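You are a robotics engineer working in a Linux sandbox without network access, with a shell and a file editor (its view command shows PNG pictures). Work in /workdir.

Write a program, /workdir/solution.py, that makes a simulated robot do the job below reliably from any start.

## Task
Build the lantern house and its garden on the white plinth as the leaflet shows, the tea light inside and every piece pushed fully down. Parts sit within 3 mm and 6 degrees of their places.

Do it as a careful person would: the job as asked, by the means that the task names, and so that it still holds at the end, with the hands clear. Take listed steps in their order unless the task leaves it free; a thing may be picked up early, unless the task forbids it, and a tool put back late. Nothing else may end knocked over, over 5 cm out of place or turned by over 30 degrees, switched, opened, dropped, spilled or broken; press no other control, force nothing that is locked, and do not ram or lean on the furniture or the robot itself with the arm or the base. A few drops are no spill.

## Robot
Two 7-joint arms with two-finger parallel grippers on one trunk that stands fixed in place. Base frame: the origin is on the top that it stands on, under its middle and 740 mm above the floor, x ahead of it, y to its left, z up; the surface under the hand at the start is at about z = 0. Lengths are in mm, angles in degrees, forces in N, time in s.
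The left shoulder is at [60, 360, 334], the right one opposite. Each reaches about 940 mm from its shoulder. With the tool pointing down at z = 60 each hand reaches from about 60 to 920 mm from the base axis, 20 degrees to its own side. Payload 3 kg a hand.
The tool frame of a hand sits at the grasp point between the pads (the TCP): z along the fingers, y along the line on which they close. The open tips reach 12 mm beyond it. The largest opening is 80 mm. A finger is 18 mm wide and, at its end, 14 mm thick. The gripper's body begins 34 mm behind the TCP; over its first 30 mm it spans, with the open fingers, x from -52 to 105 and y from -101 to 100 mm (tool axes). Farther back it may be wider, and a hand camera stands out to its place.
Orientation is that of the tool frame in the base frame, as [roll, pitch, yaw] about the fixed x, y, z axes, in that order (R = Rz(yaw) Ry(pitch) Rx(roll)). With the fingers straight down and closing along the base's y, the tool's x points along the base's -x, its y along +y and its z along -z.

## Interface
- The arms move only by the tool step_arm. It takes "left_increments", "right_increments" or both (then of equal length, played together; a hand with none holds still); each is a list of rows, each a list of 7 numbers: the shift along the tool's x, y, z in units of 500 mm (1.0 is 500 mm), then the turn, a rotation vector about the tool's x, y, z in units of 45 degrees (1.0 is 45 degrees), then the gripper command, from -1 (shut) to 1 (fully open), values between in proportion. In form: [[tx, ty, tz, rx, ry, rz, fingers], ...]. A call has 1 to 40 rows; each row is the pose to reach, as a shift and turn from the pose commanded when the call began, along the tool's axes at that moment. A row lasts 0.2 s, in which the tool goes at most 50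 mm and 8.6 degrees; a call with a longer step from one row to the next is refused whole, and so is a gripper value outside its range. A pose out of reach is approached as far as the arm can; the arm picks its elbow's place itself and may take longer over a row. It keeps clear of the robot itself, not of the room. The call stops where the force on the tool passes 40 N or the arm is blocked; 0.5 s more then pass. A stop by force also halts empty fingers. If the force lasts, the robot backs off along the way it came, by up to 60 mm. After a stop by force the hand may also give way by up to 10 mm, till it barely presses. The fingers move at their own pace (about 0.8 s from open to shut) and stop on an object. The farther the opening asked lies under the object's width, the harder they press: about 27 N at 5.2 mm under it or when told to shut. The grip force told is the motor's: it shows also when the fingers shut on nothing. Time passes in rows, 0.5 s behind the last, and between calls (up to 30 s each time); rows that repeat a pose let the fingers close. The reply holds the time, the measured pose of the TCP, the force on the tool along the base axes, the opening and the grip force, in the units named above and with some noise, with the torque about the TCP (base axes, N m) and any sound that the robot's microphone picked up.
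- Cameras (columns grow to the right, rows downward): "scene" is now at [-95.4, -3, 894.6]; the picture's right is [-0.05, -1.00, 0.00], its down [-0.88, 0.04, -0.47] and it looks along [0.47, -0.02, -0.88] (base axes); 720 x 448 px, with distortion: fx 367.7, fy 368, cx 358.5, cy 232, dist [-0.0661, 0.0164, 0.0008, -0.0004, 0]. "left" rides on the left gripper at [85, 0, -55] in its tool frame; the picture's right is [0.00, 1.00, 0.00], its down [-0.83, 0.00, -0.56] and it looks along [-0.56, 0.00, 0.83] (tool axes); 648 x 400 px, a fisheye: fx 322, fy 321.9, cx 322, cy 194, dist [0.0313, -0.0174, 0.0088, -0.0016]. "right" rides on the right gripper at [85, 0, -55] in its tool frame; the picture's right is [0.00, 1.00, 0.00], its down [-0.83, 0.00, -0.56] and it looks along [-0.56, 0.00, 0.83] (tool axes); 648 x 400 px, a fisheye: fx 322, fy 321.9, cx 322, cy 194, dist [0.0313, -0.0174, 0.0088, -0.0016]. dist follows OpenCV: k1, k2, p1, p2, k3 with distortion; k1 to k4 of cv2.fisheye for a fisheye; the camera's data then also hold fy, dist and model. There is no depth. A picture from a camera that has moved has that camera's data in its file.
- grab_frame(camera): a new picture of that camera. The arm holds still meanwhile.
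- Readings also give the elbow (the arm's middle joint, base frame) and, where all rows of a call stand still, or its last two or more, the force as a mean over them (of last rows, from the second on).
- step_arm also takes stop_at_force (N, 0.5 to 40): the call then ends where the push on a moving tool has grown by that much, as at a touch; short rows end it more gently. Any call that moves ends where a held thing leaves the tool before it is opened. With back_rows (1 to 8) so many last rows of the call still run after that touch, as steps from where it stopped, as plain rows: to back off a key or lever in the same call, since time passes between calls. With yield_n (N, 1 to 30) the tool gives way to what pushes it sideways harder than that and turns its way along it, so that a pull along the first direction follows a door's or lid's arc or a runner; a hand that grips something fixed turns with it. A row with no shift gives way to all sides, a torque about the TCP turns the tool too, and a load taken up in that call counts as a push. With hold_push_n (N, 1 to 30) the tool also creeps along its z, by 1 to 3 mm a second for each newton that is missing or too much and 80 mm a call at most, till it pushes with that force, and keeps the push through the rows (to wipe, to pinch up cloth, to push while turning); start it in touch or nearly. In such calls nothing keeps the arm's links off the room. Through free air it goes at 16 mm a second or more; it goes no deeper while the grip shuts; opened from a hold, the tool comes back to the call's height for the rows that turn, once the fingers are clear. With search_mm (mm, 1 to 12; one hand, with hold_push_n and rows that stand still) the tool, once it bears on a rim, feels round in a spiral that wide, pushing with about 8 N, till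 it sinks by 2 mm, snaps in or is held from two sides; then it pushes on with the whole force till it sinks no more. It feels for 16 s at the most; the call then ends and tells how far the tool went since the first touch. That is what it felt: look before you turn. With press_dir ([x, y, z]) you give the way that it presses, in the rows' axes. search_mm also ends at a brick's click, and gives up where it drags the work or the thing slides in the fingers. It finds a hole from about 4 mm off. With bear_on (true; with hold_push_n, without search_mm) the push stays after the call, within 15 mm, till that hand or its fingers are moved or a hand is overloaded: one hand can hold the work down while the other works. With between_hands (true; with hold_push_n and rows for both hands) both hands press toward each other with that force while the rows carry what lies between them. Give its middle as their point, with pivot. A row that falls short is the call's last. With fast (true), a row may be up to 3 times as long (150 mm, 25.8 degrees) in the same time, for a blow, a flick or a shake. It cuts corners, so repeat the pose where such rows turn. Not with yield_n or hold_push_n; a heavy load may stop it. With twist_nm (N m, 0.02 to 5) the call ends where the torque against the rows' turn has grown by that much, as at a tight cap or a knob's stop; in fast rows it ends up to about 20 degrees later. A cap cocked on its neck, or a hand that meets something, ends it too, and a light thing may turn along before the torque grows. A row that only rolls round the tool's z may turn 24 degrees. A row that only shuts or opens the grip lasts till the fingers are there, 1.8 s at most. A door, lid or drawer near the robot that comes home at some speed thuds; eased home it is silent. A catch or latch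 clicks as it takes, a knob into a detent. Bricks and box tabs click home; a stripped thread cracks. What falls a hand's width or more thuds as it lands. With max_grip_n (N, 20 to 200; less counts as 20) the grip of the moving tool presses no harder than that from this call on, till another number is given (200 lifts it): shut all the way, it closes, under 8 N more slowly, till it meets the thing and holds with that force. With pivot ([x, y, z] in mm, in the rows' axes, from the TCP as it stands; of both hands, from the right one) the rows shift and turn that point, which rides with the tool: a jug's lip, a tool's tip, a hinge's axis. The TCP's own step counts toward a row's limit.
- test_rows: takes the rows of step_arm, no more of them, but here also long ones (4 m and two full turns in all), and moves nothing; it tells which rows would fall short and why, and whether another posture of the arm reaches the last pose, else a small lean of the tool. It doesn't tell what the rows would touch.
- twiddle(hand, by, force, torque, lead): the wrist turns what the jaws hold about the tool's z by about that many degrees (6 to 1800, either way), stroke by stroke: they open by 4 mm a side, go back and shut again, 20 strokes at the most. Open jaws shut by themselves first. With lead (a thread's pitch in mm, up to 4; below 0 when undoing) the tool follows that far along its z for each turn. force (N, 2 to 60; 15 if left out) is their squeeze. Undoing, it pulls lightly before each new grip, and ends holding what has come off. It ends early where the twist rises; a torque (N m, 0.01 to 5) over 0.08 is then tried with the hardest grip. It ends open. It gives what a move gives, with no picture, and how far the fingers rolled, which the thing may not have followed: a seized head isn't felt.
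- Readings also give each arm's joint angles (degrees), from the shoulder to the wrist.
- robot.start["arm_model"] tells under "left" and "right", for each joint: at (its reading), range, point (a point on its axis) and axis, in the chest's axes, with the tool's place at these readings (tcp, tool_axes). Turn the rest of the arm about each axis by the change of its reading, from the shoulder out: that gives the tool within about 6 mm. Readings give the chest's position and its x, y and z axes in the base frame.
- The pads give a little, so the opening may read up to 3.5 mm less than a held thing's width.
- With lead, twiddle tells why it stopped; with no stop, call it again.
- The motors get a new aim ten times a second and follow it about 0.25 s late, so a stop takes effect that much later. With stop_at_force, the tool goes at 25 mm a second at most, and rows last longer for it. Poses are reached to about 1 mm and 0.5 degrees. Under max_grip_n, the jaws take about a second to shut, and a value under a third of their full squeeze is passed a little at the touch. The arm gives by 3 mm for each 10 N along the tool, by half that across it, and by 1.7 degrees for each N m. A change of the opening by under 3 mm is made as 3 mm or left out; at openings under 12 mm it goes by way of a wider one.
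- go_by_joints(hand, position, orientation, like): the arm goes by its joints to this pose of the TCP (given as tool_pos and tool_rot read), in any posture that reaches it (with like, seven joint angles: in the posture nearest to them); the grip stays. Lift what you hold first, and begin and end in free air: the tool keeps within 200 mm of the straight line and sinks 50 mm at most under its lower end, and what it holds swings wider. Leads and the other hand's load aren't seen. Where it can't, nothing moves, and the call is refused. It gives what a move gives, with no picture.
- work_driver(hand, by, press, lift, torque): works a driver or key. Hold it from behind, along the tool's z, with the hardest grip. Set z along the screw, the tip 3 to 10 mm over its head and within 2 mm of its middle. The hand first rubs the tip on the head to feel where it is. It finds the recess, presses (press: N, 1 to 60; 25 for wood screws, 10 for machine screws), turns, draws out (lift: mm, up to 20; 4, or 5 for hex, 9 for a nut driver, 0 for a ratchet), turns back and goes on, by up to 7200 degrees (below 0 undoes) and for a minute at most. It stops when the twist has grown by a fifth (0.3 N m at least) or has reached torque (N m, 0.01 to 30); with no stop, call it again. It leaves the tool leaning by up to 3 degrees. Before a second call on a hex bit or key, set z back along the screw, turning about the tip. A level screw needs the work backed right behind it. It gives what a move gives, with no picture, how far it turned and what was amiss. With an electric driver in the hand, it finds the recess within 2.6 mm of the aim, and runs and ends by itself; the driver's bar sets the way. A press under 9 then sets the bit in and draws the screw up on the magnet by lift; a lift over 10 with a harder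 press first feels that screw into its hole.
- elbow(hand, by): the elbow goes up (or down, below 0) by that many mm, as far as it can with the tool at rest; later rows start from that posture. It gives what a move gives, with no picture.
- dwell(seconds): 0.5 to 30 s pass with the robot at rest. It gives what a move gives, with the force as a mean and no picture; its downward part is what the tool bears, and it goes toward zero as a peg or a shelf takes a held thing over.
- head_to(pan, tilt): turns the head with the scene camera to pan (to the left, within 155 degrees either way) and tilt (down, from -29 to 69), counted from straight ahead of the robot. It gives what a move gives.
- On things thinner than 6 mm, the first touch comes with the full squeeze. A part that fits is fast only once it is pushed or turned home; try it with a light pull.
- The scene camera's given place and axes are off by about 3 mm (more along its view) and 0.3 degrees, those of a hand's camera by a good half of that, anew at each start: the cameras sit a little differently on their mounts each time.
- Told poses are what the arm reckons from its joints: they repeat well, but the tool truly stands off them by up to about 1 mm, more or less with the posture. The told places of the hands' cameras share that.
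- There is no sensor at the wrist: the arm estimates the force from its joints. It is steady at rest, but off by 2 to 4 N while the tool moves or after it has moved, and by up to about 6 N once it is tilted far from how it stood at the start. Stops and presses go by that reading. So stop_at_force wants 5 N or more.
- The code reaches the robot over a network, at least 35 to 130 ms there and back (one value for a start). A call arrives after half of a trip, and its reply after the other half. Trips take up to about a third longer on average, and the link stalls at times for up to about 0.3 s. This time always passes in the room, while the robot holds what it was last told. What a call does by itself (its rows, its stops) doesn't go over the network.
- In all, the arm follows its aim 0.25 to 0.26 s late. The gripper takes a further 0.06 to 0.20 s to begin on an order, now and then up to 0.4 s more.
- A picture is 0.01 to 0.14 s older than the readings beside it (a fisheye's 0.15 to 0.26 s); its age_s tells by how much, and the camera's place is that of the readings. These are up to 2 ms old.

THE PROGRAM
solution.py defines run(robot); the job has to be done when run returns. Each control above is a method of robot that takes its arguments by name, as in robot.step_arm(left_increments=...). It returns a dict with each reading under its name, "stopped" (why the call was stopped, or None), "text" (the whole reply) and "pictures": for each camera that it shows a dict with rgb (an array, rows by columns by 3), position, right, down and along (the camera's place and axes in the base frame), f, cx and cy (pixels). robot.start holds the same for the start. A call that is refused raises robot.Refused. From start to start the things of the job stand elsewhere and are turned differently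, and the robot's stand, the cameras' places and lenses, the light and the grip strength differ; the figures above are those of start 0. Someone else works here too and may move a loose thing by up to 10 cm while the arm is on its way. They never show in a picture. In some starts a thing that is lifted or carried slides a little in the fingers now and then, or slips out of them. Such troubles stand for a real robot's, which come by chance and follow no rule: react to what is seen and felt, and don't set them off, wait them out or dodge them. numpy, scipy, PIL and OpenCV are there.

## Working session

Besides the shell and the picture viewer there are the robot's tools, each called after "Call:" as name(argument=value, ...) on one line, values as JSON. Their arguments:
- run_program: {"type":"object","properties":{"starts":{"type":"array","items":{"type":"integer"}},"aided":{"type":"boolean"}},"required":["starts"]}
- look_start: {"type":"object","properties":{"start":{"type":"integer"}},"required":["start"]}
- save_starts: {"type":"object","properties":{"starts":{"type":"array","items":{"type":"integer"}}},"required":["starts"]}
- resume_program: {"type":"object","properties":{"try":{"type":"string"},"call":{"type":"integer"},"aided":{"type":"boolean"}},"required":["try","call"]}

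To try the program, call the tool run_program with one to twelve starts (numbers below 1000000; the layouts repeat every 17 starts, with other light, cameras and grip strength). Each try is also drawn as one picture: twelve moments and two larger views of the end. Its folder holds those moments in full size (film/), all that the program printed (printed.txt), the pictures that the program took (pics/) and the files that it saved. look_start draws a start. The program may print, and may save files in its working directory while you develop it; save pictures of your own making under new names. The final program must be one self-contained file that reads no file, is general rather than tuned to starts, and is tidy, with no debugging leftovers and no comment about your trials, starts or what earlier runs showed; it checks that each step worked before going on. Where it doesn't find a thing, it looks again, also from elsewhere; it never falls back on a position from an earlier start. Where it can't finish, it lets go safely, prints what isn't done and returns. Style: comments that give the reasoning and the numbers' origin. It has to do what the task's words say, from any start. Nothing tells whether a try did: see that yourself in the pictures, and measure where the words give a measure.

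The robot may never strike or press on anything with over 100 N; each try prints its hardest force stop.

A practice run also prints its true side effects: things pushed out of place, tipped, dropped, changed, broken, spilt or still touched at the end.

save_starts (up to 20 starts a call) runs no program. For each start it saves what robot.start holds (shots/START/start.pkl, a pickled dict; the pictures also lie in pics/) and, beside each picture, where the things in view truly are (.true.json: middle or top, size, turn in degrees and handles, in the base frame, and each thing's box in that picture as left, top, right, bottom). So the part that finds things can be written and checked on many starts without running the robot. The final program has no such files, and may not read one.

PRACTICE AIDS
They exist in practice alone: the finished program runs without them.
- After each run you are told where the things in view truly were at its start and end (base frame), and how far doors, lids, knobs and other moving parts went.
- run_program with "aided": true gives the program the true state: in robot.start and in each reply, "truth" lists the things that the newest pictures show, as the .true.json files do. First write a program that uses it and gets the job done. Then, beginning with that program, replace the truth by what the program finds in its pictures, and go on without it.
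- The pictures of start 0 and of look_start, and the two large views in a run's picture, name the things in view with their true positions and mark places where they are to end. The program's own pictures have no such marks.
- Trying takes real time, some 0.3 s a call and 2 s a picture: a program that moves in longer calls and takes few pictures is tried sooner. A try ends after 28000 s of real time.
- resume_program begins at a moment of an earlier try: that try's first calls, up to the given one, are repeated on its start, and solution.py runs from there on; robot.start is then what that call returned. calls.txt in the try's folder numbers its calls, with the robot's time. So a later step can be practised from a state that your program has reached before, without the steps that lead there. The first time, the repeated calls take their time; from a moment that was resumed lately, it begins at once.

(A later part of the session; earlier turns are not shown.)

```bash
cd /workdir/dev && ls -la && wc -l *.py && cat a_head.py b_kit.py
```

```text
total 216
drwxr-xr-x 2 agent agent  4096 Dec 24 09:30 .
drwxr-xr-x 7 agent agent  4096 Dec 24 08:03 ..
-rw-r--r-- 1 agent agent  2733 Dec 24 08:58 a_head.py
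-rw-r--r-- 1 agent agent 16240 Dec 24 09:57 b_kit.py
-rw-r--r-- 1 agent agent  2667 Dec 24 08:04 base0.py
-rw-r--r-- 1 agent agent 11861 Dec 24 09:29 c_fit.py
-rw-r--r-- 1 agent agent 10285 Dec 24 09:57 c_room.py
-rw-r--r-- 1 agent agent  8015 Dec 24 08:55 c_view.py
-rw-r--r-- 1 agent agent 20125 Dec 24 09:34 d_motion.py
-rw-r--r-- 1 agent agent   449 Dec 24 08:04 e1.py
-rw-r--r-- 1 agent agent  1713 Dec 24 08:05 e2.py
-rw-r--r-- 1 agent agent  1937 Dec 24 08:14 e3.py
-rw-r--r-- 1 agent agent  1368 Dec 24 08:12 e4.py
-rw-r--r-- 1 agent agent  3581 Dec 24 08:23 e5.py
-rw-r--r-- 1 agent agent  1784 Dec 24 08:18 e6.py
-rw-r--r-- 1 agent agent   873 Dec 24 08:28 e7.py
-rw-r--r-- 1 agent agent   392 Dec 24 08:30 e7b.py
-rw-r--r-- 1 agent agent  1574 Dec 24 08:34 e8.py
-rw-r--r-- 1 agent agent   889 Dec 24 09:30 e9.py
-rw-r--r-- 1 agent agent 25664 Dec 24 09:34 e_job.py
-rwxr-xr-x 1 agent agent   224 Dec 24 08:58 mk.sh
-rwxr-xr-x 1 agent agent   315 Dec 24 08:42 o.sh
-rw-r--r-- 1 agent agent  9463 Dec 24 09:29 off.py
-rw-r--r-- 1 agent agent   338 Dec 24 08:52 sub.py
-rw-r--r-- 1 agent agent   532 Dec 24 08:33 t1.py
-rw-r--r-- 1 agent agent   831 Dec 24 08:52 t_find.py
-rw-r--r-- 1 agent agent  2738 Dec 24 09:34 t_replay.py
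-rw-r--r-- 1 agent agent  2615 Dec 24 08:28 vis.py
-rw-r--r-- 1 agent agent  1588 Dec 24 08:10 x_aid.py
-rw-r--r-- 1 agent agent   921 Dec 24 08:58 x_aided.py
-rw-r--r-- 1 agent agent  6472 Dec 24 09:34 x_log.py
-rw-r--r-- 1 agent agent   922 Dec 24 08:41 x_truth.py
    87 a_head.py
   280 b_kit.py
    51 base0.py
   210 c_fit.py
   184 c_room.py
   157 c_view.py
   379 d_motion.py
    10 e1.py
    30 e2.py
    35 e3.py
    23 e4.py
    62 e5.py
    39 e6.py
    12 e7.py
     6 e7b.py
    29 e8.py
    15 e9.py
   524 e_job.py
   141 off.py
     8 sub.py
     9 t1.py
    14 t_find.py
    41 t_replay.py
    45 vis.py
    29 x_aid.py
    16 x_aided.py
   103 x_log.py
    14 x_truth.py
  2553 total
"""Builds the lantern house and its garden on the plinth, in the leaflet's order."""
import contextlib
import copy
import itertools
from dataclasses import dataclass

import cv2
import numpy as np
from scipy.spatial import cKDTree
from scipy.spatial.transform import Rotation


class Trouble(Exception):
    """A step did not work; the caller looks again and retries, or gives up."""


# ---------------------------------------------------------------------------
# Poses: 4 x 4 matrices, in mm and degrees
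# ---------------------------------------------------------------------------

def pose(x=0.0, y=0.0, z=0.0, roll=0.0, pitch=0.0, yaw=0.0):
    result = np.eye(4)
    result[:3, :3] = Rotation.from_euler("xyz", [roll, pitch, yaw], degrees=True).as_matrix()
    result[:3, 3] = x, y, z
    return result


def frame(origin, z_axis, x_towards):
    """The pose at origin with this z axis and its x as near to x_towards as can be."""
    result = np.eye(4)
    result[:3, 2] = unit(z_axis)
    result[:3, 1] = unit(np.cross(z_axis, x_towards))
    result[:3, 0] = np.cross(result[:3, 1], result[:3, 2])
    result[:3, 3] = origin
    return result


def twist(step):
    """The pose for a shift and a rotation vector (six numbers), or a stack of such."""
    step = np.array(step, float)
    result = np.tile(np.eye(4), step.shape[:-1] + (1, 1))
    result[..., :3, :3] = Rotation.from_rotvec(step[..., 3:], degrees=True).as_matrix()
    result[..., :3, 3] = step[..., :3]
    return result


def between(start, end):
    """The shift and rotation vector, in start's axes, that lead from start to end."""
    change = inverse(start) @ end
    return np.r_[change[:3, 3], Rotation.from_matrix(change[:3, :3]).as_rotvec(degrees=True)]


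def apart(start, end):
    """Distance and angle between two poses."""
    step = between(start, end)
    return norm(step[:3]), norm(step[3:])


def apply(transform, points):
    """Transforms points (n x 3) by one pose or by a stack of poses."""
    return np.asarray(points) @ np.swapaxes(transform[..., :3, :3], -1, -2) + transform[..., None, :3, 3]


def spot(transform, point):
    return transform[:3, :3] @ point + transform[:3, 3]


def raised(transform, height):
    return pose(z=height) @ transform


def heading(transform):
    return np.degrees(np.arctan2(transform[1, 0], transform[0, 0]))


def lean(transform):
    """The angle between a pose's z axis and the vertical."""
    return np.degrees(np.arccos(np.clip(transform[2, 2], -1, 1)))


def unit(vectors):
    return vectors / (norm(vectors, axis=-1, keepdims=True) + 1e-12)


inverse, norm = np.linalg.inv, np.linalg.norm
DOWN = pose(pitch=180)  # the tool with its fingers straight down
RANDOM = np.random.default_rng(0)


# ---------------------------------------------------------------------------
# The kit: shapes, grips and seats. All sizes are measured in hand-camera
# pictures, rectified onto the part's plane. A part's frame has its origin in
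# the middle of its foot and z up; a plate's faces look along y.
# ---------------------------------------------------------------------------

# Each material's tint, log(red / green) and log(blue / green), and its grey level in shade and in full light.
# The first two, what is not modelled and the leaflet's print, are mostly grey but may show any colour.
COLOURS = {"unknown": (0, 0, 20, 255), "print": (0, 0, 120, 255),
           "table": (-0.14, 0.105, 55, 180), "white": (0, 0, 80, 255),
           "wood": (0.2, -0.35, 50, 200), "burnt": (0.2, -0.2, 5, 45), "brown": (0.32, -0.37, 25, 85),
           "red": (0.97, -0.06, 25, 85), "blue": (-0.35, 0.43, 25, 80), "yellow": (0.33, -0.85, 35, 150),
           "dark green": (-0.45, -0.4, 18, 55), "pale green": (-0.44, -0.64, 30, 90),
           "brick": (0.58, -0.3, 30, 120), "scarlet": (0.9, -0.02, 35, 130), "black": (-0.02, 0.05, 8, 75)}
MATERIALS = list(COLOURS)


def prism(outline, low, high, material, rim=None, place=np.eye(4)):
    """Faces (material, corners) of an anticlockwise outline drawn out along z."""
    bottom, top = (apply(place, [(x, y, z) for x, y in outline]) for z in (low, high))
    sides = [(rim or material, np.array([bottom[i - 1], bottom[i], top[i], top[i - 1]])) for i in range(len(outline))]
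    return [(material, top), (material, bottom[::-1])] + sides


def lathe(profile, place=np.eye(4)):
    """Faces of a turned body; each (radius, height, material) ends a band of that material."""
    faces, ring = [], np.array(circle(0, 0, 1.005, 20))
    for (r0, z0, _), (r1, z1, material) in zip(profile, profile[1:]):
        lower, upper = (apply(place, np.c_[ring * r, np.full(len(ring), z)]) for r, z in ((r0, z0), (r1, z1)))
        if r0 == 0 or r1 == 0:
            faces.append((material, upper[::-1] if r0 == 0 else lower))
        else:
            faces += [(material, np.array([lower[i - 1], lower[i], upper[i], upper[i - 1]])) for i in range(len(ring))]
    return faces


def circle(x, y, radius, count, first=0, last=360):
    angles = np.radians(np.linspace(first, last, count, endpoint=last - first < 360))
    return list(zip(x + radius * np.cos(angles), y + radius * np.sin(angles)))


def oblong(x, y, length, width):
    return [(x + a * length / 2, y + b * width / 2) for a, b in ((-1, -1), (1, -1), (1, 1), (-1, 1))]


def mirrored(half):
    """A symmetric outline from its right half, given from the foot upward."""
    return half + [(-x, z) for x, z in half[::-1] if x]


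def plate(half, material, tab=0, marks=()):
    """A 4 mm laser-cut plate: burnt rim, a bare 12 mm tab of this length and yellow marks."""
    faces = prism(mirrored(half), -2, 2, material, "burnt", pose(roll=90))
    if tab:
        faces += prism(oblong(0, 6, tab, 12), -2, 2, "wood", place=pose(roll=90))
    for mark in marks:
        faces += prism(mark, -2.2, 2.2, "yellow", place=pose(roll=90))[:2]
    return faces


class Shape:
    """Flat, coloured faces, with sample points on them and along their edges."""

    def __init__(self, faces, spacing=3.0):
        self.material = np.array([MATERIALS.index(material) for material, _ in faces])
        corners = [np.asarray(points, float) for _, points in faces]
        areas = np.array([np.cross(points, np.roll(points, -1, 0)).sum(0) / 2 for points in corners])
        self.normal, self.anchor = unit(areas), np.array([points[0] for points in corners])
        self.corners = np.unique(np.vstack(corners).round(2), axis=0)
        self.centre = (self.corners.min(0) + self.corners.max(0)) / 2
        self.radius = norm(self.corners - self.centre, axis=1).max()
        # A fisheye bends straight lines, so outlines are drawn in pieces of 20 mm at most.
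        self.outlines = [np.vstack([np.linspace(a, b, int(norm(b - a) / 20) + 1, endpoint=False)
                                    for a, b in zip(points, np.roll(points, -1, 0))]) for points in corners]
        self.sample_faces(corners, norm(areas, axis=1), spacing)
        self.sample_edges(corners)
        self.dense = thinned(np.vstack([self.corners, self.edge_point, self.point]), 3)
        self.sparse = thinned(self.dense, 12)

    def sample_faces(self, corners, areas, spacing):
        samples = []
        for face, points in enumerate(corners):
            plane = frame(points[0], self.normal[face], points[1] - points[0])
            flat = apply(inverse(plane), points)
            steps = [np.linspace(a, b, 2 * int((b - a) / spacing) + 3)[1::2] for a, b in zip(flat.min(0), flat.max(0))]
            grid = np.stack(np.meshgrid(*steps), -1).reshape(-1, 3)
            grid = grid[within(flat, grid)]
            share = areas[face] / max(len(grid), 1)
            height = apply(inverse(plane), self.anchor)[:, 2]
            for mark in np.flatnonzero((self.normal @ self.normal[face] > 0.9999) & (height > 0.01) & (height < 0.5)):
                grid = grid[~within(apply(inverse(plane), corners[mark]), grid)]
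            samples.append(np.c_[apply(plane, grid), np.tile([share, face], (len(grid), 1))])
        samples = np.vstack(samples)
        self.point, self.area, self.face = samples[:, :3], samples[:, 3], samples[:, 4].astype(int)

    def sample_edges(self, corners):
        sides = [(face, a, b) for face, points in enumerate(corners) for a, b in zip(points, np.roll(points, -1, 0))]
        owner = {(*a.round(2), *b.round(2)): face for face, a, b in sides}
        samples = []
        for face, a, b in sides:
            count = min(int(norm(b - a) / 2.5) + 1, 30)
            rest = [*unit(b - a), norm(b - a) / count, face, owner.get((*b.round(2), *a.round(2)), -1)]
            samples.append(np.c_[np.linspace(a, b, 2 * count + 1)[1::2], np.tile(rest, (count, 1))])
        samples = np.vstack(samples)
        self.edge_point, self.edge_way, self.edge_length = samples[:, :3], samples[:, 3:6], samples[:, 6]
        self.edge_face, self.edge_neighbour = samples[:, 7:].astype(int).T


def within(outline, points):
    """Which points lie inside an outline, going by x and y."""
    a, b, x, y = outline, np.roll(outline, -1, 0), points[:, :1], points[:, 1:2]
    crossing = a[:, 0] + (y - a[:, 1]) * (b[:, 0] - a[:, 0]) / (b[:, 1] - a[:, 1] + 1e-12)
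    return (((a[:, 1] > y) != (b[:, 1] > y)) & (crossing > x)).sum(1) % 2 == 1


def thinned(points, cell):
    """The first point in each cube of this size."""
    return points[np.sort(np.unique(np.round(points / cell), axis=0, return_index=True)[1])]


@dataclass
class Grip:
    tool: np.ndarray  # the tool's pose in the part's frame
    width: float      # of the part between the pads
    cost: float       # how much less it is liked than the best grip
    fits: bool        # whether the part can be set into its seat with it


def grips(height, width, tilts, cost=0.0, fits=True, x=0.0, yaw=0.0):
    """Grips at one point, with the tool tilted about its closing line (0: from above, 90: from +x)."""
    return [Grip(pose(yaw=yaw) @ pose(x, 0, height, pitch=tilt) @ DOWN, width, cost + fits * abs(tilt) / 8, fits)
            for tilt in tilts]


def rim_grips(width, places, cost=0.0):
    """Grips across the rim of a plate that lies flat, or nearly: (x, z, the closing line's angle to x)."""
    # The tips, 12 mm past the TCP and 18 mm wide, end just short of the plate's underside.
    return [Grip(pose(x, -1.5, z, pitch=90 - angle) @ pose(roll=90) @ pose(pitch=tilt) @ pose(z=abs(tilt) / 8 - 12),
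                 width, cost + abs(tilt) / 10, False) for x, z, angle in places for tilt in (0, 25, -25)]


def face_grips(shape):
    """Grips on a plate's faces from all round its right half, for one that leans on something."""
    found, points = [], shape.dense - shape.centre
    for angle in range(0, 181, 30):
        across, _, along = apply(pose(pitch=-angle), points).T
        x, _, z = shape.centre + pose(pitch=angle)[:3, 2] * (along[np.abs(across) < 3].max() - 6)
        found += grips(z, 4, (angle - 30, angle, angle + 30), 1, False, x)
    # The gripper's body, 44 mm wide, begins 34 mm behind the TCP.
    behind = [apply(inverse(grip.tool), shape.dense) for grip in found]
    return [grip for grip, local in zip(found, behind) if local[:, 2].min() > -31]


@dataclass
class Kind:
    name: str
    shape: Shape
    turns: int = 1          # it looks the same after 1 / turns of a turn about z
    telltales: tuple = ()   # the materials by which it is sought
    rests: tuple = ((0, 0),)  # (roll, pitch) of the ways it can lie
    entry: float = 0.0      # how far it sinks from the first possible touch to its seat
    grips: tuple = ()

    def twins(self):
        return [pose(yaw=360 * i / self.turns) for i in range(self.turns)]

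    def apart(self, first, second):
        """Distance between the middles and angle between two poses, not counting turns that change nothing."""
        distance = norm(spot(first, self.shape.centre) - spot(second, self.shape.centre))
        if self.turns > 2:
            return distance, lean(inverse(first) @ second)
        return distance, min(apart(first @ twin, second)[1] for twin in self.twins())


LEANS = (0, 15, -15, 30, -30)


def flat_part(name, faces, telltale, entry, own_grips):
    shape = Shape(faces)
    return Kind(name, shape, 2, (telltale,), ((0, 0), (90, 0)), entry, own_grips + face_grips(shape))


def gable(name, colour, marks):
    outline = [(50, 12), (50, 66), (43.5, 70), (42.25, 66), (42.25, 40), (37.75, 40), (37.75, 72), (36, 80), (34, 83),
               (0, 108)]
    return flat_part(name, plate(outline, colour, 40, marks), colour, 12, grips(88, 4, LEANS) + rim_grips(40, [(0, 1, 0)]))


def fir_outline(foot):
    return [(x, z + foot) for x, z in ((14, 0), (14, 8), (28, 8), (15.4, 28), (22, 28), (11, 48), (15.7, 48))]


def board(name, places, block=()):
    """A parts board. A holder is 12 mm high and reaches 6 mm beyond the foot that stands in it."""
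    faces = prism(oblong(0, 0, 300, 260), 0, 8, "wood")
    for outline in [oblong(x, y, 16.4, foot + 12.4) for _, x, y, foot in places] + list(block):
        faces += prism(outline, 8, 20, "brown")
    return Kind(name, Shape(faces, 6), telltales=("wood",))


STAR = [(r * np.sin(a), 82 + r * np.cos(a)) for r, a in zip([7, 3] * 5, np.radians(np.arange(0, -360, -36)))]
DOOR = gable("door gable", "red", [[(-12, 16), (12, 16)] + circle(0, 45, 12, 9, 0, 180), STAR])
WINDOW = gable("window gable", "blue", [oblong(x, z, 12, 12) for x in (-7, 7) for z in (41, 55)])
WALL = flat_part("side wall", plate(
    [(32.3, 0), (33.8, 5), (33.8, 28), (38.2, 28), (38.2, 5), (39.7, 0), (46, 0), (46, 56)], "wood",
    marks=[oblong(x, z, 9, 9) for x in (-20.5, -9.5, 9.5, 20.5) for z in (25.8, 36.8)]),
    "yellow", 68, grips(52, 4, LEANS) + rim_grips(56, [(24, 28, 90), (32, 28, 90), (40, 28, 90)]))
DARK_FIR = flat_part("dark fir half", plate(
    fir_outline(12) + [(6.9, 78), (3.3, 78), (2.25, 74), (2.25, 46)], "dark green", 20),
    "dark green", 12, grips(56, 4, LEANS) + rim_grips(28, [(0, 8.5, 0)]) + rim_grips(56, [(0, 21, 0)], 1)
    + rim_grips(44, [(0, 43, 0)], 3))
# With its pads on the faces the hand would lie across the house, so this one goes in held by its top branches.
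PALE_FIR = flat_part("pale fir half", plate(
    [(2.25, 34), (2.25, 4), (3.3, 0)] + fir_outline(0) + [(0, 80)], "pale green"),
    "pale green", 66, grips(52, 31.4, LEANS, yaw=90) + rim_grips(28, [(0, -3.5, 0)]) + rim_grips(56, [(0, 9, 0)], 1))
FENCE = flat_part("picket fence", plate(
    [(29, 12)] + [(x + dx, z) for x in (25.2, 12.6, 0)
                  for dx, z in ((3.8, 32), (3.8, 35.5), (0, 40), (-3.8, 35.5), (-3.8, 32))][1:-2], "brown", 30),
    "brown", 12, grips(38, 4, LEANS) + grips(32, 58, LEANS, 2, yaw=90) + rim_grips(58, [(0, 14, 0), (0, 22, 0)])
    + rim_grips(30, [(0, 1, 0)], 1))
# The roof's ridge runs along x; its two 4 mm slopes fall at 36.4 degrees.
ROOF = Kind("roof", Shape(
    prism(mirrored([(0, 43), (58, 0), (60.4, 3.2), (0, 48)]), -54.2, 54.2, "white", place=pose(roll=90, yaw=90))
    + plate([(54, 46.6), (54, 65.2), (12, 65.2), (12, 58.5)], "red")),
    2, ("red", "white"), ((0, 0), (133, 0), (0, 90)), 30,
    grips(62, 4, (0,)) + grips(64, 4, LEANS[1:]) + grips(58, 4, (70,), 1, False, 44)
    + [Grip(frame([0, 52, 7], np.array([0, -0.805, 0.593]), [1, 0, 0]), 4, 0, False),
       Grip(frame([46, 34, 20.3], np.array([-1, 0, 0]), [0, 0.805, -0.593]), 4, 0, False)])
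# The chimney's slot runs along x, like the ridge that it straddles.
CHIMNEY = Kind("chimney", Shape(
    prism(mirrored([(2.2, 17), (2.2, 6.3), (9, 0), (11, 0), (11, 40)]), -11, 11, "brick", place=pose(roll=90, yaw=90))
    + prism(oblong(0, 0, 24.6, 24.6), 40, 43.6, "white"), 2),
    2, ("brick",), ((0, 0), (88, 0), (0, 88), (180, 0)), 24,
    grips(40, 25, LEANS) + grips(40, 25, LEANS, 0.5, yaw=90)
    + [grip for yaw in (0, 90) for grip in grips(42, 25, (45,), 1, True, 5, yaw)]
    + [grip for x in (5, 10) for yaw in (0, 90) for grip in grips(12, 22, (90, 115, 180), x / 5, False, x, yaw)])
SNOWMAN = Kind("snowman", Shape(lathe(
    [(0, 0, ""), (3, 0, "wood"), (3, 10, "wood"), (8, 10, "white"), (13, 17, "white"), (13, 29, "white"),
     (9.5, 35.5, "white"), (10.3, 35.6, "scarlet"), (10.3, 39, "scarlet"), (8.5, 39.1, "scarlet"), (10, 43, "white"),
     (10, 50, "white"), (8, 54, "white"), (10.5, 54, "black"), (10.5, 56.5, "black"), (6.3, 56.5, "black"),
     (6.3, 68, "black"), (0, 68, "black")]), 2.5),
    12, ("scarlet", "white", "black"), ((0, 0), (94, 0)), 10,
    grips(70, 12.6, (0,)) + grips(72, 12.6, LEANS[1:]) + grips(69, 12.6, (45,), 2, True, 6)
    + [grip for x in (4, 8) for grip in grips(22, 26, (90, 115, 65), x / 4, False, x)])
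TEA_LIGHT = Kind("tea light", Shape(lathe(
    [(0, 0, ""), (18.9, 0, "white"), (18.9, 18, "white"), (2.3, 18, "white"), (4.7, 25, "yellow"), (3, 31, "yellow"),
     (1, 38, "yellow"), (0, 38, "yellow")]), 2.5),
    12, ("white", "yellow"), ((0, 0), (90, 0), (133, 0)), 4,
    grips(18, 38, (0,)) + grips(21, 38, LEANS[1:]) + grips(34, 9, LEANS, 5) + grips(7, 38, (90, 135, 180), 0, False))
PLINTH = Kind("plinth", Shape(
    prism([point for x, y, first in ((126, -71, -90), (126, 71, 0), (-126, 71, 90), (-126, -71, 180))
           for point in circle(x, y, 14, 5, first, first + 90)], 0, 18, "white", "burnt")
    + [prism(hole, 18, 18.05, "burnt")[0] for hole in [circle(105, -35, 3.2, 10)] + [
        oblong(x, y, length, 4.4) for x, y, length in (
            (0, -14, 40.5), (0, 58, 40.5), (102, 40, 20.5), (-102, 40, 20.5), (48, -68, 30.5), (-48, -68, 30.5))]]
    + lathe([(23.6, 18, ""), (23.6, 22, "wood"), (19.6, 22, "wood"), (19.6, 18, "wood")], pose(y=22)), 5),
    telltales=("white",))
# The leaflet, an A3 sheet, leans back from its foot line, which runs along y.
LEAFLET = Kind("leaflet", Shape(prism(oblong(148.5, 0, 297, 420), -3, 0, "print", place=pose(z=8, pitch=-60)), 12),
               telltales=("print",))

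# What stands in each board's holders at first: (kind, x, y, length of its foot).
LEFT_HOLDERS = [(WALL, -70, -55, 92), (WALL, -5, -55, 92), (DOOR, 60, -55, 40), (WINDOW, 125, -55, 40),
                (DARK_FIR, -5, 75, 20), (DARK_FIR, 60, 75, 20)]
RIGHT_HOLDERS = [(FENCE, -70, -75, 30), (FENCE, -10, -75, 30), (PALE_FIR, 60, -75, 28), (PALE_FIR, 120, -75, 28)]
BOARDS = [(board("house parts board", LEFT_HOLDERS), LEFT_HOLDERS),
          (board("garden parts board", RIGHT_HOLDERS, [oblong(-75, 90, 24, 24)]), RIGHT_HOLDERS)]

# The leaflet's steps 2 to 10: each part with its seat in the plinth's frame.
STEPS = [(TEA_LIGHT, pose(0, 22, 18)),
         (DOOR, pose(0, -14, 6)), (WINDOW, pose(0, 58, 6)),
         (WALL, pose(40, 22, 18, yaw=90)), (WALL, pose(-40, 22, 18, yaw=90)),
         (ROOF, pose(0, 22, 71, yaw=90)),
         (CHIMNEY, pose(0, 22, 112, yaw=90)),
         (DARK_FIR, pose(102, 40, 6)), (DARK_FIR, pose(-102, 40, 6)),
         (PALE_FIR, pose(102, 40, 18, yaw=90)), (PALE_FIR, pose(-102, 40, 18, yaw=90)),
         (FENCE, pose(48, -68, 6)), (FENCE, pose(-48, -68, 6)),
         (SNOWMAN, pose(105, -35, 8))]
```

```bash
cd /workdir/dev && cat c_view.py c_fit.py
```

```text
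# ---------------------------------------------------------------------------
# Cameras and their pictures
# ---------------------------------------------------------------------------

def tints(rgb):
    """log(red / green), log(blue / green) and log(grey level); the 6 keeps dark grain from swamping them."""
    logs = np.log(np.float32(rgb) + 6)
    return logs[..., 0] - logs[..., 1], logs[..., 2] - logs[..., 1], logs.mean(-1)


def white_balance(pixels):
    """The channel gains under which the table's, the wood's and the neutral tint are all most frequent."""
    red, blue, _ = tints(pixels[(pixels.max(1) < 250) & (pixels.min(1) > 40)])
    bins = np.linspace(-0.605, 0.605, 122)
    counts = np.sqrt(cv2.GaussianBlur(np.histogram2d(red, blue, [bins, bins])[0], (0, 0), 1.5))
    votes = 0
    for material in ("table", "wood", "white"):
        row, column = (60 + round(100 * tint) for tint in COLOURS[material][:2])
        votes = votes + counts[row - 20:row + 21, column - 20:column + 21]
    red, blue = (np.array(np.unravel_index(votes.argmax(), votes.shape)) - 20) / 100
    return np.exp((red + blue) / 3 - np.float32([red, 0, blue])).astype(np.float32)


def colour_match(rgb):
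    """For each pixel, how well each material explains it, from 0 to 1 (the best one)."""
    red, blue, level = tints(rgb)
    grain = 2.5 * np.exp(-level)
    likelihoods = []
    for own_red, own_blue, dark, bright in COLOURS.values():
        # Gloss and blur wash a tint out, so anything from 0.7 to 1.15 times it passes.
        strength = float(np.hypot(own_red, own_blue)) + 1e-6
        share = np.clip((red * own_red + blue * own_blue) / strength ** 2, 0.7, 1.15)
        off_tint = np.hypot(red - share * own_red, blue - share * own_blue) / (0.02 + 0.1 * strength + grain)
        off_level = (level - np.clip(level, *np.log(np.float32([dark + 6, bright + 6])))) / 0.2
        likelihoods.append(1 / (1 + (off_tint ** 2 + off_level ** 2) / 4) ** 3)
    match = likelihoods / np.maximum(np.max(likelihoods, 0), 0.1)
    return np.ascontiguousarray(np.moveaxis(match, 0, -1))


TINT = np.array([colour[:2] for colour in COLOURS.values()])
LEVEL = np.array([np.log(np.add(colour[2:], 6)).mean() for colour in COLOURS.values()])


class Camera:
    """A lens, and how its true place differs from the told one."""

    def __init__(self, name, picture):
        self.name, self.fisheye = name, picture["model"] == "fisheye"
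        self.focal = np.array([picture["f"], picture["fy"]])
        self.middle = np.array([picture["cx"], picture["cy"]])
        self.dist = np.array(picture["dist"], float)
        self.correction = np.eye(4)
        self.doubt = np.array([3, 3, 6, 0.3, 0.3, 0.3]) * (0.55 if self.fisheye else 1)  # as stated for the mounts
        self.size = np.array(picture["rgb"].shape[1::-1])
        pixels = np.stack(np.meshgrid(*map(np.arange, self.size)), -1)
        plane = ((pixels - self.middle) / self.focal).reshape(-1, 1, 2)
        plane = (cv2.fisheye if self.fisheye else cv2).undistortPoints(plane, np.eye(3), self.dist)
        self.rays = unit(np.dstack([plane.reshape(pixels.shape), np.ones(pixels.shape[:2])])).astype(np.float32)
        self.lit = self.rays[..., 2] > np.cos(np.radians(61))  # a fisheye's corners are black beyond that
        self.gains = white_balance(picture["rgb"][self.lit])

    def project(self, points):
        """Pixels of points that are given in the camera's axes."""
        k, plane, ahead = self.dist, points[..., :2], points[..., 2:]
        if self.fisheye:
            radius = norm(plane, axis=-1, keepdims=True) + 1e-9
            angle = np.arctan2(radius, ahead)
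            s = np.minimum(angle, 1.4) ** 2
            plane = plane * angle * (1 + s * (k[0] + s * (k[1] + s * (k[2] + s * k[3])))) / radius
        else:
            plane = np.clip(plane / np.maximum(ahead, 1), -2, 2)
            s = (plane ** 2).sum(-1, keepdims=True)
            skew = k[[3, 2]]
            plane = plane * (1 + s * (k[0] + s * (k[1] + s * k[4])) + 2 * (plane @ skew)[..., None]) + s * skew
        return plane * self.focal + self.middle

    def index(self, pixels):
        """Rows and columns of these pixels; off the picture, those of its border."""
        nearest = np.clip(pixels + 0.5, 0, self.size - 1).astype(int)
        return nearest[..., 1], nearest[..., 0]


class Drawing:
    """What a view should show: for each pixel the material and its distance."""

    def __init__(self, view, room, things):
        self.view = view
        rays = view.camera.rays @ view.pose[:3, :3].T.astype(np.float32)
        self.depth = np.float32(view.eye[2]) / np.maximum(-rays[..., 2], 1e-3)
        ground = view.eye + rays * self.depth[..., None]
        self.material = room.on_table(ground).astype(np.uint8) * MATERIALS.index("table")
        for thing in things:
            self.add(thing.shape, thing.pose)
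        for shape, place in view.robot:
            self.add(shape, place)
        self.depth[~view.camera.lit] = self.depth[:2] = self.depth[-2:] = self.depth[:, :2] = self.depth[:, -2:] = 0

    def match(self, index):
        """How well the drawing explains the picture's colour at these pixels."""
        material = self.material[index]
        return np.maximum(self.view.match[(*index, material)], 0.6 * (material < 2))

    def with_things(self, things):
        drawing = copy.copy(self)
        drawing.depth, drawing.material = self.depth.copy(), self.material.copy()
        for thing in things:
            drawing.add(thing.shape, thing.pose)
        return drawing

    def add(self, shape, place):
        camera, local = self.view.camera, inverse(self.view.pose) @ place
        normals = shape.normal @ local[:3, :3].T
        offsets = (normals * apply(local, shape.anchor)).sum(1)
        for face in np.flatnonzero(offsets < 0):
            outline = apply(local, shape.outlines[face])
            ranges = norm(outline, axis=1)
            if (outline[:, 2] / ranges).max() < 0.35:
                continue
            pixels = camera.project(outline)
            low, high = np.maximum(pixels.min(0), 0).astype(int), np.minimum(pixels.max(0) + 2, camera.size).astype(int)
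            if (high <= low).any():
                continue
            window = np.s_[low[1]:high[1], low[0]:high[0]]
            mask = cv2.fillPoly(np.zeros((high - low)[::-1], np.uint8), [np.int32((pixels - low) * 16)], 1, shift=4)
            depth = offsets[face] / np.minimum(camera.rays[window] @ normals[face], -1e-6)
            # At a grazing face's border the plane's depth runs off, so it is kept within the face's own.
            depth = np.clip(depth, ranges.min() - np.ptp(outline, axis=0).max() / 2, ranges.max())
            nearer = (mask > 0) & (depth < self.depth[window] + 0.01)
            self.depth[window][nearer] = depth[nearer]
            self.material[window][nearer] = shape.material[face]


class View:
    """One picture, where it was taken from, and the parts of the robot that stood in it."""

    def __init__(self, camera, picture, robot):
        self.camera, self.robot = camera, robot
        self.told = frame(picture["position"], np.array(picture["along"]), picture["right"])
        self.correction = np.eye(4)  # the arm's own error in this posture
        # Where one channel is clipped all are, so that overexposed white stays white.
        self.rgb = np.minimum(picture["rgb"] * camera.gains, 255 * camera.gains.min())
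        # Light (about the square of the grey level) blurs evenly across an edge, so edges are sought in it.
        self.contrast = np.dstack([(self.rgb @ np.float32([0.3, 0.59, 0.11])) ** 2, *tints(self.rgb)[:2]])
        self.match = colour_match(cv2.GaussianBlur(self.rgb, (0, 0), 0.5))

    @property
    def pose(self):
        return self.told @ self.camera.correction @ self.correction

    @property
    def eye(self):
        return self.pose[:3, 3]

    def project(self, points):
        return self.camera.project(apply(inverse(self.pose), points))


# ---------------------------------------------------------------------------
# Fitting shapes to pictures: coarsely by colour, finely by edges
# ---------------------------------------------------------------------------

class Patches:
    """A fair sample of the surface of some shapes, for scoring many poses at once."""

    def __init__(self, placed_shapes, count):
        columns = [(apply(place, shape.point), shape.normal[shape.face] @ place[:3, :3].T, shape.area,
                    shape.material[shape.face]) for shape, place in placed_shapes]
        point, normal, area, material = map(np.concatenate, zip(*columns))
        # A rare material tells more per area than a common one, so it is drawn more often and weighs more.
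        rarity = area.sum() / np.bincount(material, area)[material]
        odds = np.cumsum(area * rarity ** 0.5)
        chosen = np.searchsorted(odds, (np.arange(count) + RANDOM.random(count)) / count * odds[-1])
        self.point, self.normal, self.material = point[chosen], normal[chosen], material[chosen]
        self.weight = rarity[chosen] ** -0.2 / (rarity[chosen] ** -0.2).sum()

    def seen(self, poses, backdrop):
        """Each patch's visible weight, its colour match, and that of what would be seen without it."""
        view, camera = backdrop.view, backdrop.view.camera
        local = inverse(view.pose) @ poses
        points = apply(local, self.point)
        ranges = norm(points, axis=-1)
        facing = -(points * (self.normal @ np.swapaxes(local[..., :3, :3], -1, -2))).sum(-1) / ranges
        index = camera.index(camera.project(points))
        weight = self.weight * np.maximum(facing, 0) * (ranges < backdrop.depth[index] + 3)
        return weight, view.match[(*index, self.material)], backdrop.match(index)

    def gain(self, poses, backdrops):
        """How much better each pose explains the pictures than the backdrops alone do."""
        total = 0
        for backdrop in backdrops:
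            weight, own, rival = self.seen(poses, backdrop)
            total = total + (weight * (own - np.clip(rival, 0.35, 0.9))).sum(-1)
        return total


def climb(patches, backdrops, guess, pivot, spread, settle=lambda poses: poses):
    """The best pose by colour near a guess (cross-entropy search); spread is in the pivot's axes."""
    middle, width = np.zeros(6), np.array(spread, float)
    for _ in range(7):
        steps = middle + RANDOM.normal(size=(130, 6)) * width
        steps[0] = middle
        poses = settle(pivot @ twist(steps) @ inverse(pivot) @ guess)
        best = np.argsort(-patches.gain(poses, backdrops))[:12]
        middle, width = steps[best[:6]].mean(0), 0.3 * width + 0.7 * steps[best].std(0)
    return poses[best[0]]


def edge_response(profile, inner, outer):
    """Along profiles of light and tint, how much each step looks like one from the inner to the outer material."""
    level = np.sqrt(np.abs(profile[..., 0]).mean(1, keepdims=True))
    change = profile[:, 4:] - profile[:, :-4]
    light, tint = change[..., 0] / (2 * level * (level + 25) + 1), change[..., 1:] * (level / (level + 25))[..., None]
    known = (outer >= 2)[:, None]
    due_level, due_tint = (LEVEL[outer] - LEVEL[inner])[:, None], (TINT[outer] - TINT[inner])[:, None]
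    # Shade can make either side the darker one, unless the materials' levels lie far apart.
    by_level = known & (np.abs(due_level) > 1.2)
    by_tint = known & ~by_level & (norm(due_tint, axis=-1) > 0.12)
    light = np.where(by_level & (light * due_level < 0), 0, light)
    toward = (tint * unit(due_tint)).sum(-1)
    agreement = np.where(by_tint, np.clip(0.5 + 4 * toward / (norm(due_tint, axis=-1) + 0.01), 0.15, 1), 1)
    # The cameras blur colour more than light, so its say is capped.
    tint = np.where(known, np.maximum(toward, 0) * by_tint, 0.7 * norm(tint, axis=-1))
    return np.hypot(light, 0.15 * np.tanh(tint / 0.1)) * agreement


class Edges:
    """A thing's visible edges in one view, each paired with the likeliest edge of the picture across it."""

    def __init__(self, thing, drawing, reach):
        self.thing, self.view = thing, drawing.view
        inner, outer = self.choose(drawing)
        if len(inner):
            self.pair(inner, outer, reach)
        else:
            self.offset = self.clarity = np.zeros(0)

    def choose(self, drawing):
        shape, camera = self.thing.shape, self.view.camera
        local = inverse(self.view.pose) @ self.thing.pose
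        facing = ((inverse(local)[:3, 3] - shape.anchor) * shape.normal).sum(1) > 0
        own, other = shape.edge_face, shape.edge_neighbour
        crease = (other > own) & facing[other] & ((shape.normal[own] * shape.normal[other]).sum(1) < 0.4)
        live = facing[own] & (crease | (other < 0) | ~facing[other] | (shape.material[own] != shape.material[other]))
        points = apply(local, shape.edge_point[live])
        pixels, ranges = camera.project(points), norm(points, axis=1)
        along = camera.project(points + shape.edge_way[live] @ local[:3, :3].T) - pixels
        outward = unit(along)[:, ::-1] * [-1, 1]
        inside, outside = camera.index(pixels - 1.2 * outward), camera.index(pixels + 1.6 * outward)
        inner, outer = drawing.material[inside], drawing.material[outside]
        slack = 2 + 3 * ranges / camera.focal[0]
        keep = ((inner == shape.material[own[live]])
                & ((inner != outer) | crease[live] | (drawing.depth[outside] > ranges + slack))
                & (np.minimum(drawing.depth[inside] + 4, drawing.depth[outside]) > ranges - slack))
        self.point, self.pixel, self.outward = shape.edge_point[live][keep], pixels[keep], outward[keep]
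        self.weight = np.minimum(1, shape.edge_length[live] * norm(along, axis=1) / 4)[keep]
        return inner[keep], outer[keep]

    def pair(self, inner, outer, reach):
        steps = np.arange(-reach - 1.5, reach + 1.6, 0.5)
        line = self.pixel[:, None] + steps[:, None] * self.outward[:, None]
        sideways = self.outward[:, None, ::-1] * [-1, 1]
        profile = sum(cv2.remap(self.view.contrast, np.float32(line + side * sideways), None, cv2.INTER_CUBIC,
                                borderMode=cv2.BORDER_REPLICATE) for side in (-1, 0, 1)) / 3
        response = edge_response(profile, inner, outer)
        before, peak, after = response[:, :-2], response[:, 1:-1], response[:, 2:]
        steps = steps[3:-3]
        merit = np.sqrt(peak) * np.exp(-0.5 * (steps / reach) ** 2) * ((peak >= before) & (peak > after))
        best = np.arange(len(merit)), merit.argmax(1)
        before, peak, after = before[best], peak[best], after[best]
        self.offset = steps[best[1]] + 0.25 * np.clip((after - before) / (2 * peak - before - after + 1e-9), -1, 1)
        # Grain alone makes steps of up to 4 % of the grey level.
        self.clarity = np.clip((peak - 0.04) / 0.1, 0, 1) * (merit[best] > 0)
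        self.weight *= np.where(inner != outer, 1, 0.4)

    def misses(self):
        """How many pixels each edge is off now, where it is, and how that changes per mm of its shift."""
        points = apply(self.thing.pose, self.point)
        pixels = self.view.project(points + np.vstack([np.zeros(3), 0.1 * np.eye(3)])[:, None])
        across = ((pixels - self.pixel) * self.outward).sum(-1)
        return self.offset - across[0], points, (across[1:] - across[0]).T / 0.1


def adjust(backdrops, loose, cameras):
    """Moves things till their edges lie on those in the pictures (robust least squares).

    loose gives each thing a pivot and its doubt (mm and degrees) in the pivot's
    axes; cameras gives such doubts to views, or to cameras for all their views.
    """
    doubts = {**{thing: doubt for thing, (_, doubt) in loose.items()}, **cameras}
    block = {key: slice(6 * i, 6 * i + 6) for i, key in enumerate(doubts)}
    stiffness = np.concatenate(list(doubts.values())) ** -2.0
    first = {thing: thing.pose for thing in loose}
    state = np.concatenate([np.zeros(6 * len(loose))] + [between(np.eye(4), key.correction) for key in cameras])

    def levers(pivot, points, slopes):
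        return np.c_[slopes @ pivot[:3, :3], np.radians(np.cross(points - pivot[:3, 3], slopes)) @ pivot[:3, :3]]

    for reach in (5, 3, 2, 1.5):
        drawings = [backdrop.with_things(loose) for backdrop in backdrops]
        pairs = [Edges(thing, drawing, reach) for drawing in drawings for thing in loose]
        for scale in (reach / 2, reach / 3, reach / 4 + 0.1):
            square, pull = np.diag(stiffness), -stiffness * state
            for edges in pairs:
                misses, points, slopes = edges.misses()
                rows, own = np.zeros((len(misses), len(state))), block[edges.thing]
                rows[:, own] = levers(loose[edges.thing][0] @ pose(*state[own][:3]), points, slopes)
                for key in {edges.view, edges.view.camera} & set(block):
                    rows[:, block[key]] = -levers(edges.view.pose, points, slopes)
                # An edge point counts as good to half a pixel, and less the farther it is off.
                weight = 4 * edges.weight * edges.clarity / (1 + (misses / scale) ** 2) ** 1.5
                # Neighbours err alike, so all of them together are no better than some 80 points.
                weight /= 1 + weight.sum() / 320
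                # Blur swells or shrinks a whole outline by about 0.4 pixels; that says nothing of its distance.
                weighted = (rows - weight @ rows / (weight.sum() + 0.4 ** -2)).T * weight
                square, pull = square + weighted @ rows, pull + weighted @ misses
            state += np.linalg.solve(square, pull)
            for key, own in block.items():
                if key in loose:
                    key.pose = loose[key][0] @ twist(state[own]) @ inverse(loose[key][0]) @ first[key]
                else:
                    key.correction = twist(state[own])


@dataclass
class Verdict:
    """How well a thing's pose agrees with some pictures."""
    seen: float    # the share of it that is in sight, in the best picture
    colour: float  # the share of that which has the right colour
    gain: float    # by how much that beats the backdrop's share
    edges: float   # the share of its edges that the pictures show within a pixel

    @property
    def merit(self):
        return self.colour + self.gain + 4 * self.edges

    @property
    def good(self):
        return self.seen > 0.25 and self.colour > 0.4 and self.edges > 0.55


def judge(thing, backdrops):
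    patches = Patches([(thing.shape, np.eye(4))], 800)
    shares, colour, edge = [], np.zeros(3), np.zeros(2)
    for backdrop in backdrops:
        drawing = backdrop.with_things([thing])
        weight, own, _ = patches.seen(thing.pose, drawing)
        rival = patches.seen(thing.pose, backdrop)[2]
        toward = unit(spot(inverse(thing.pose), backdrop.view.eye) - patches.point)
        shares.append(weight.sum() / (patches.weight @ np.maximum((toward * patches.normal).sum(1), 0)))
        colour += [weight.sum(), weight @ own, weight @ rival]
        edges = Edges(thing, drawing, 2)
        edge += [edges.weight.sum(), edges.weight @ (edges.clarity * np.exp(-(edges.offset / 1.1) ** 4))]
    return Verdict(max(shares), colour[1] / (colour[0] + 1e-6), (colour[1] - colour[2]) / (colour[0] + 1e-6),
                   edge[1] / (edge[0] + 1))


def fit(backdrops, loose):
    """Adjusts the things and judges each. All views but the last may be off by their camera's doubt."""
    views = [backdrop.view for backdrop in backdrops]
    adjust(backdrops, loose, {view: view.camera.doubt for view in views[:-1]})
    verdicts = {thing: judge(thing, [backdrop.with_things(set(loose) - {thing}) for backdrop in backdrops])
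                for thing in loose}
    for view in views:
        view.correction = np.eye(4)
    return verdicts
```

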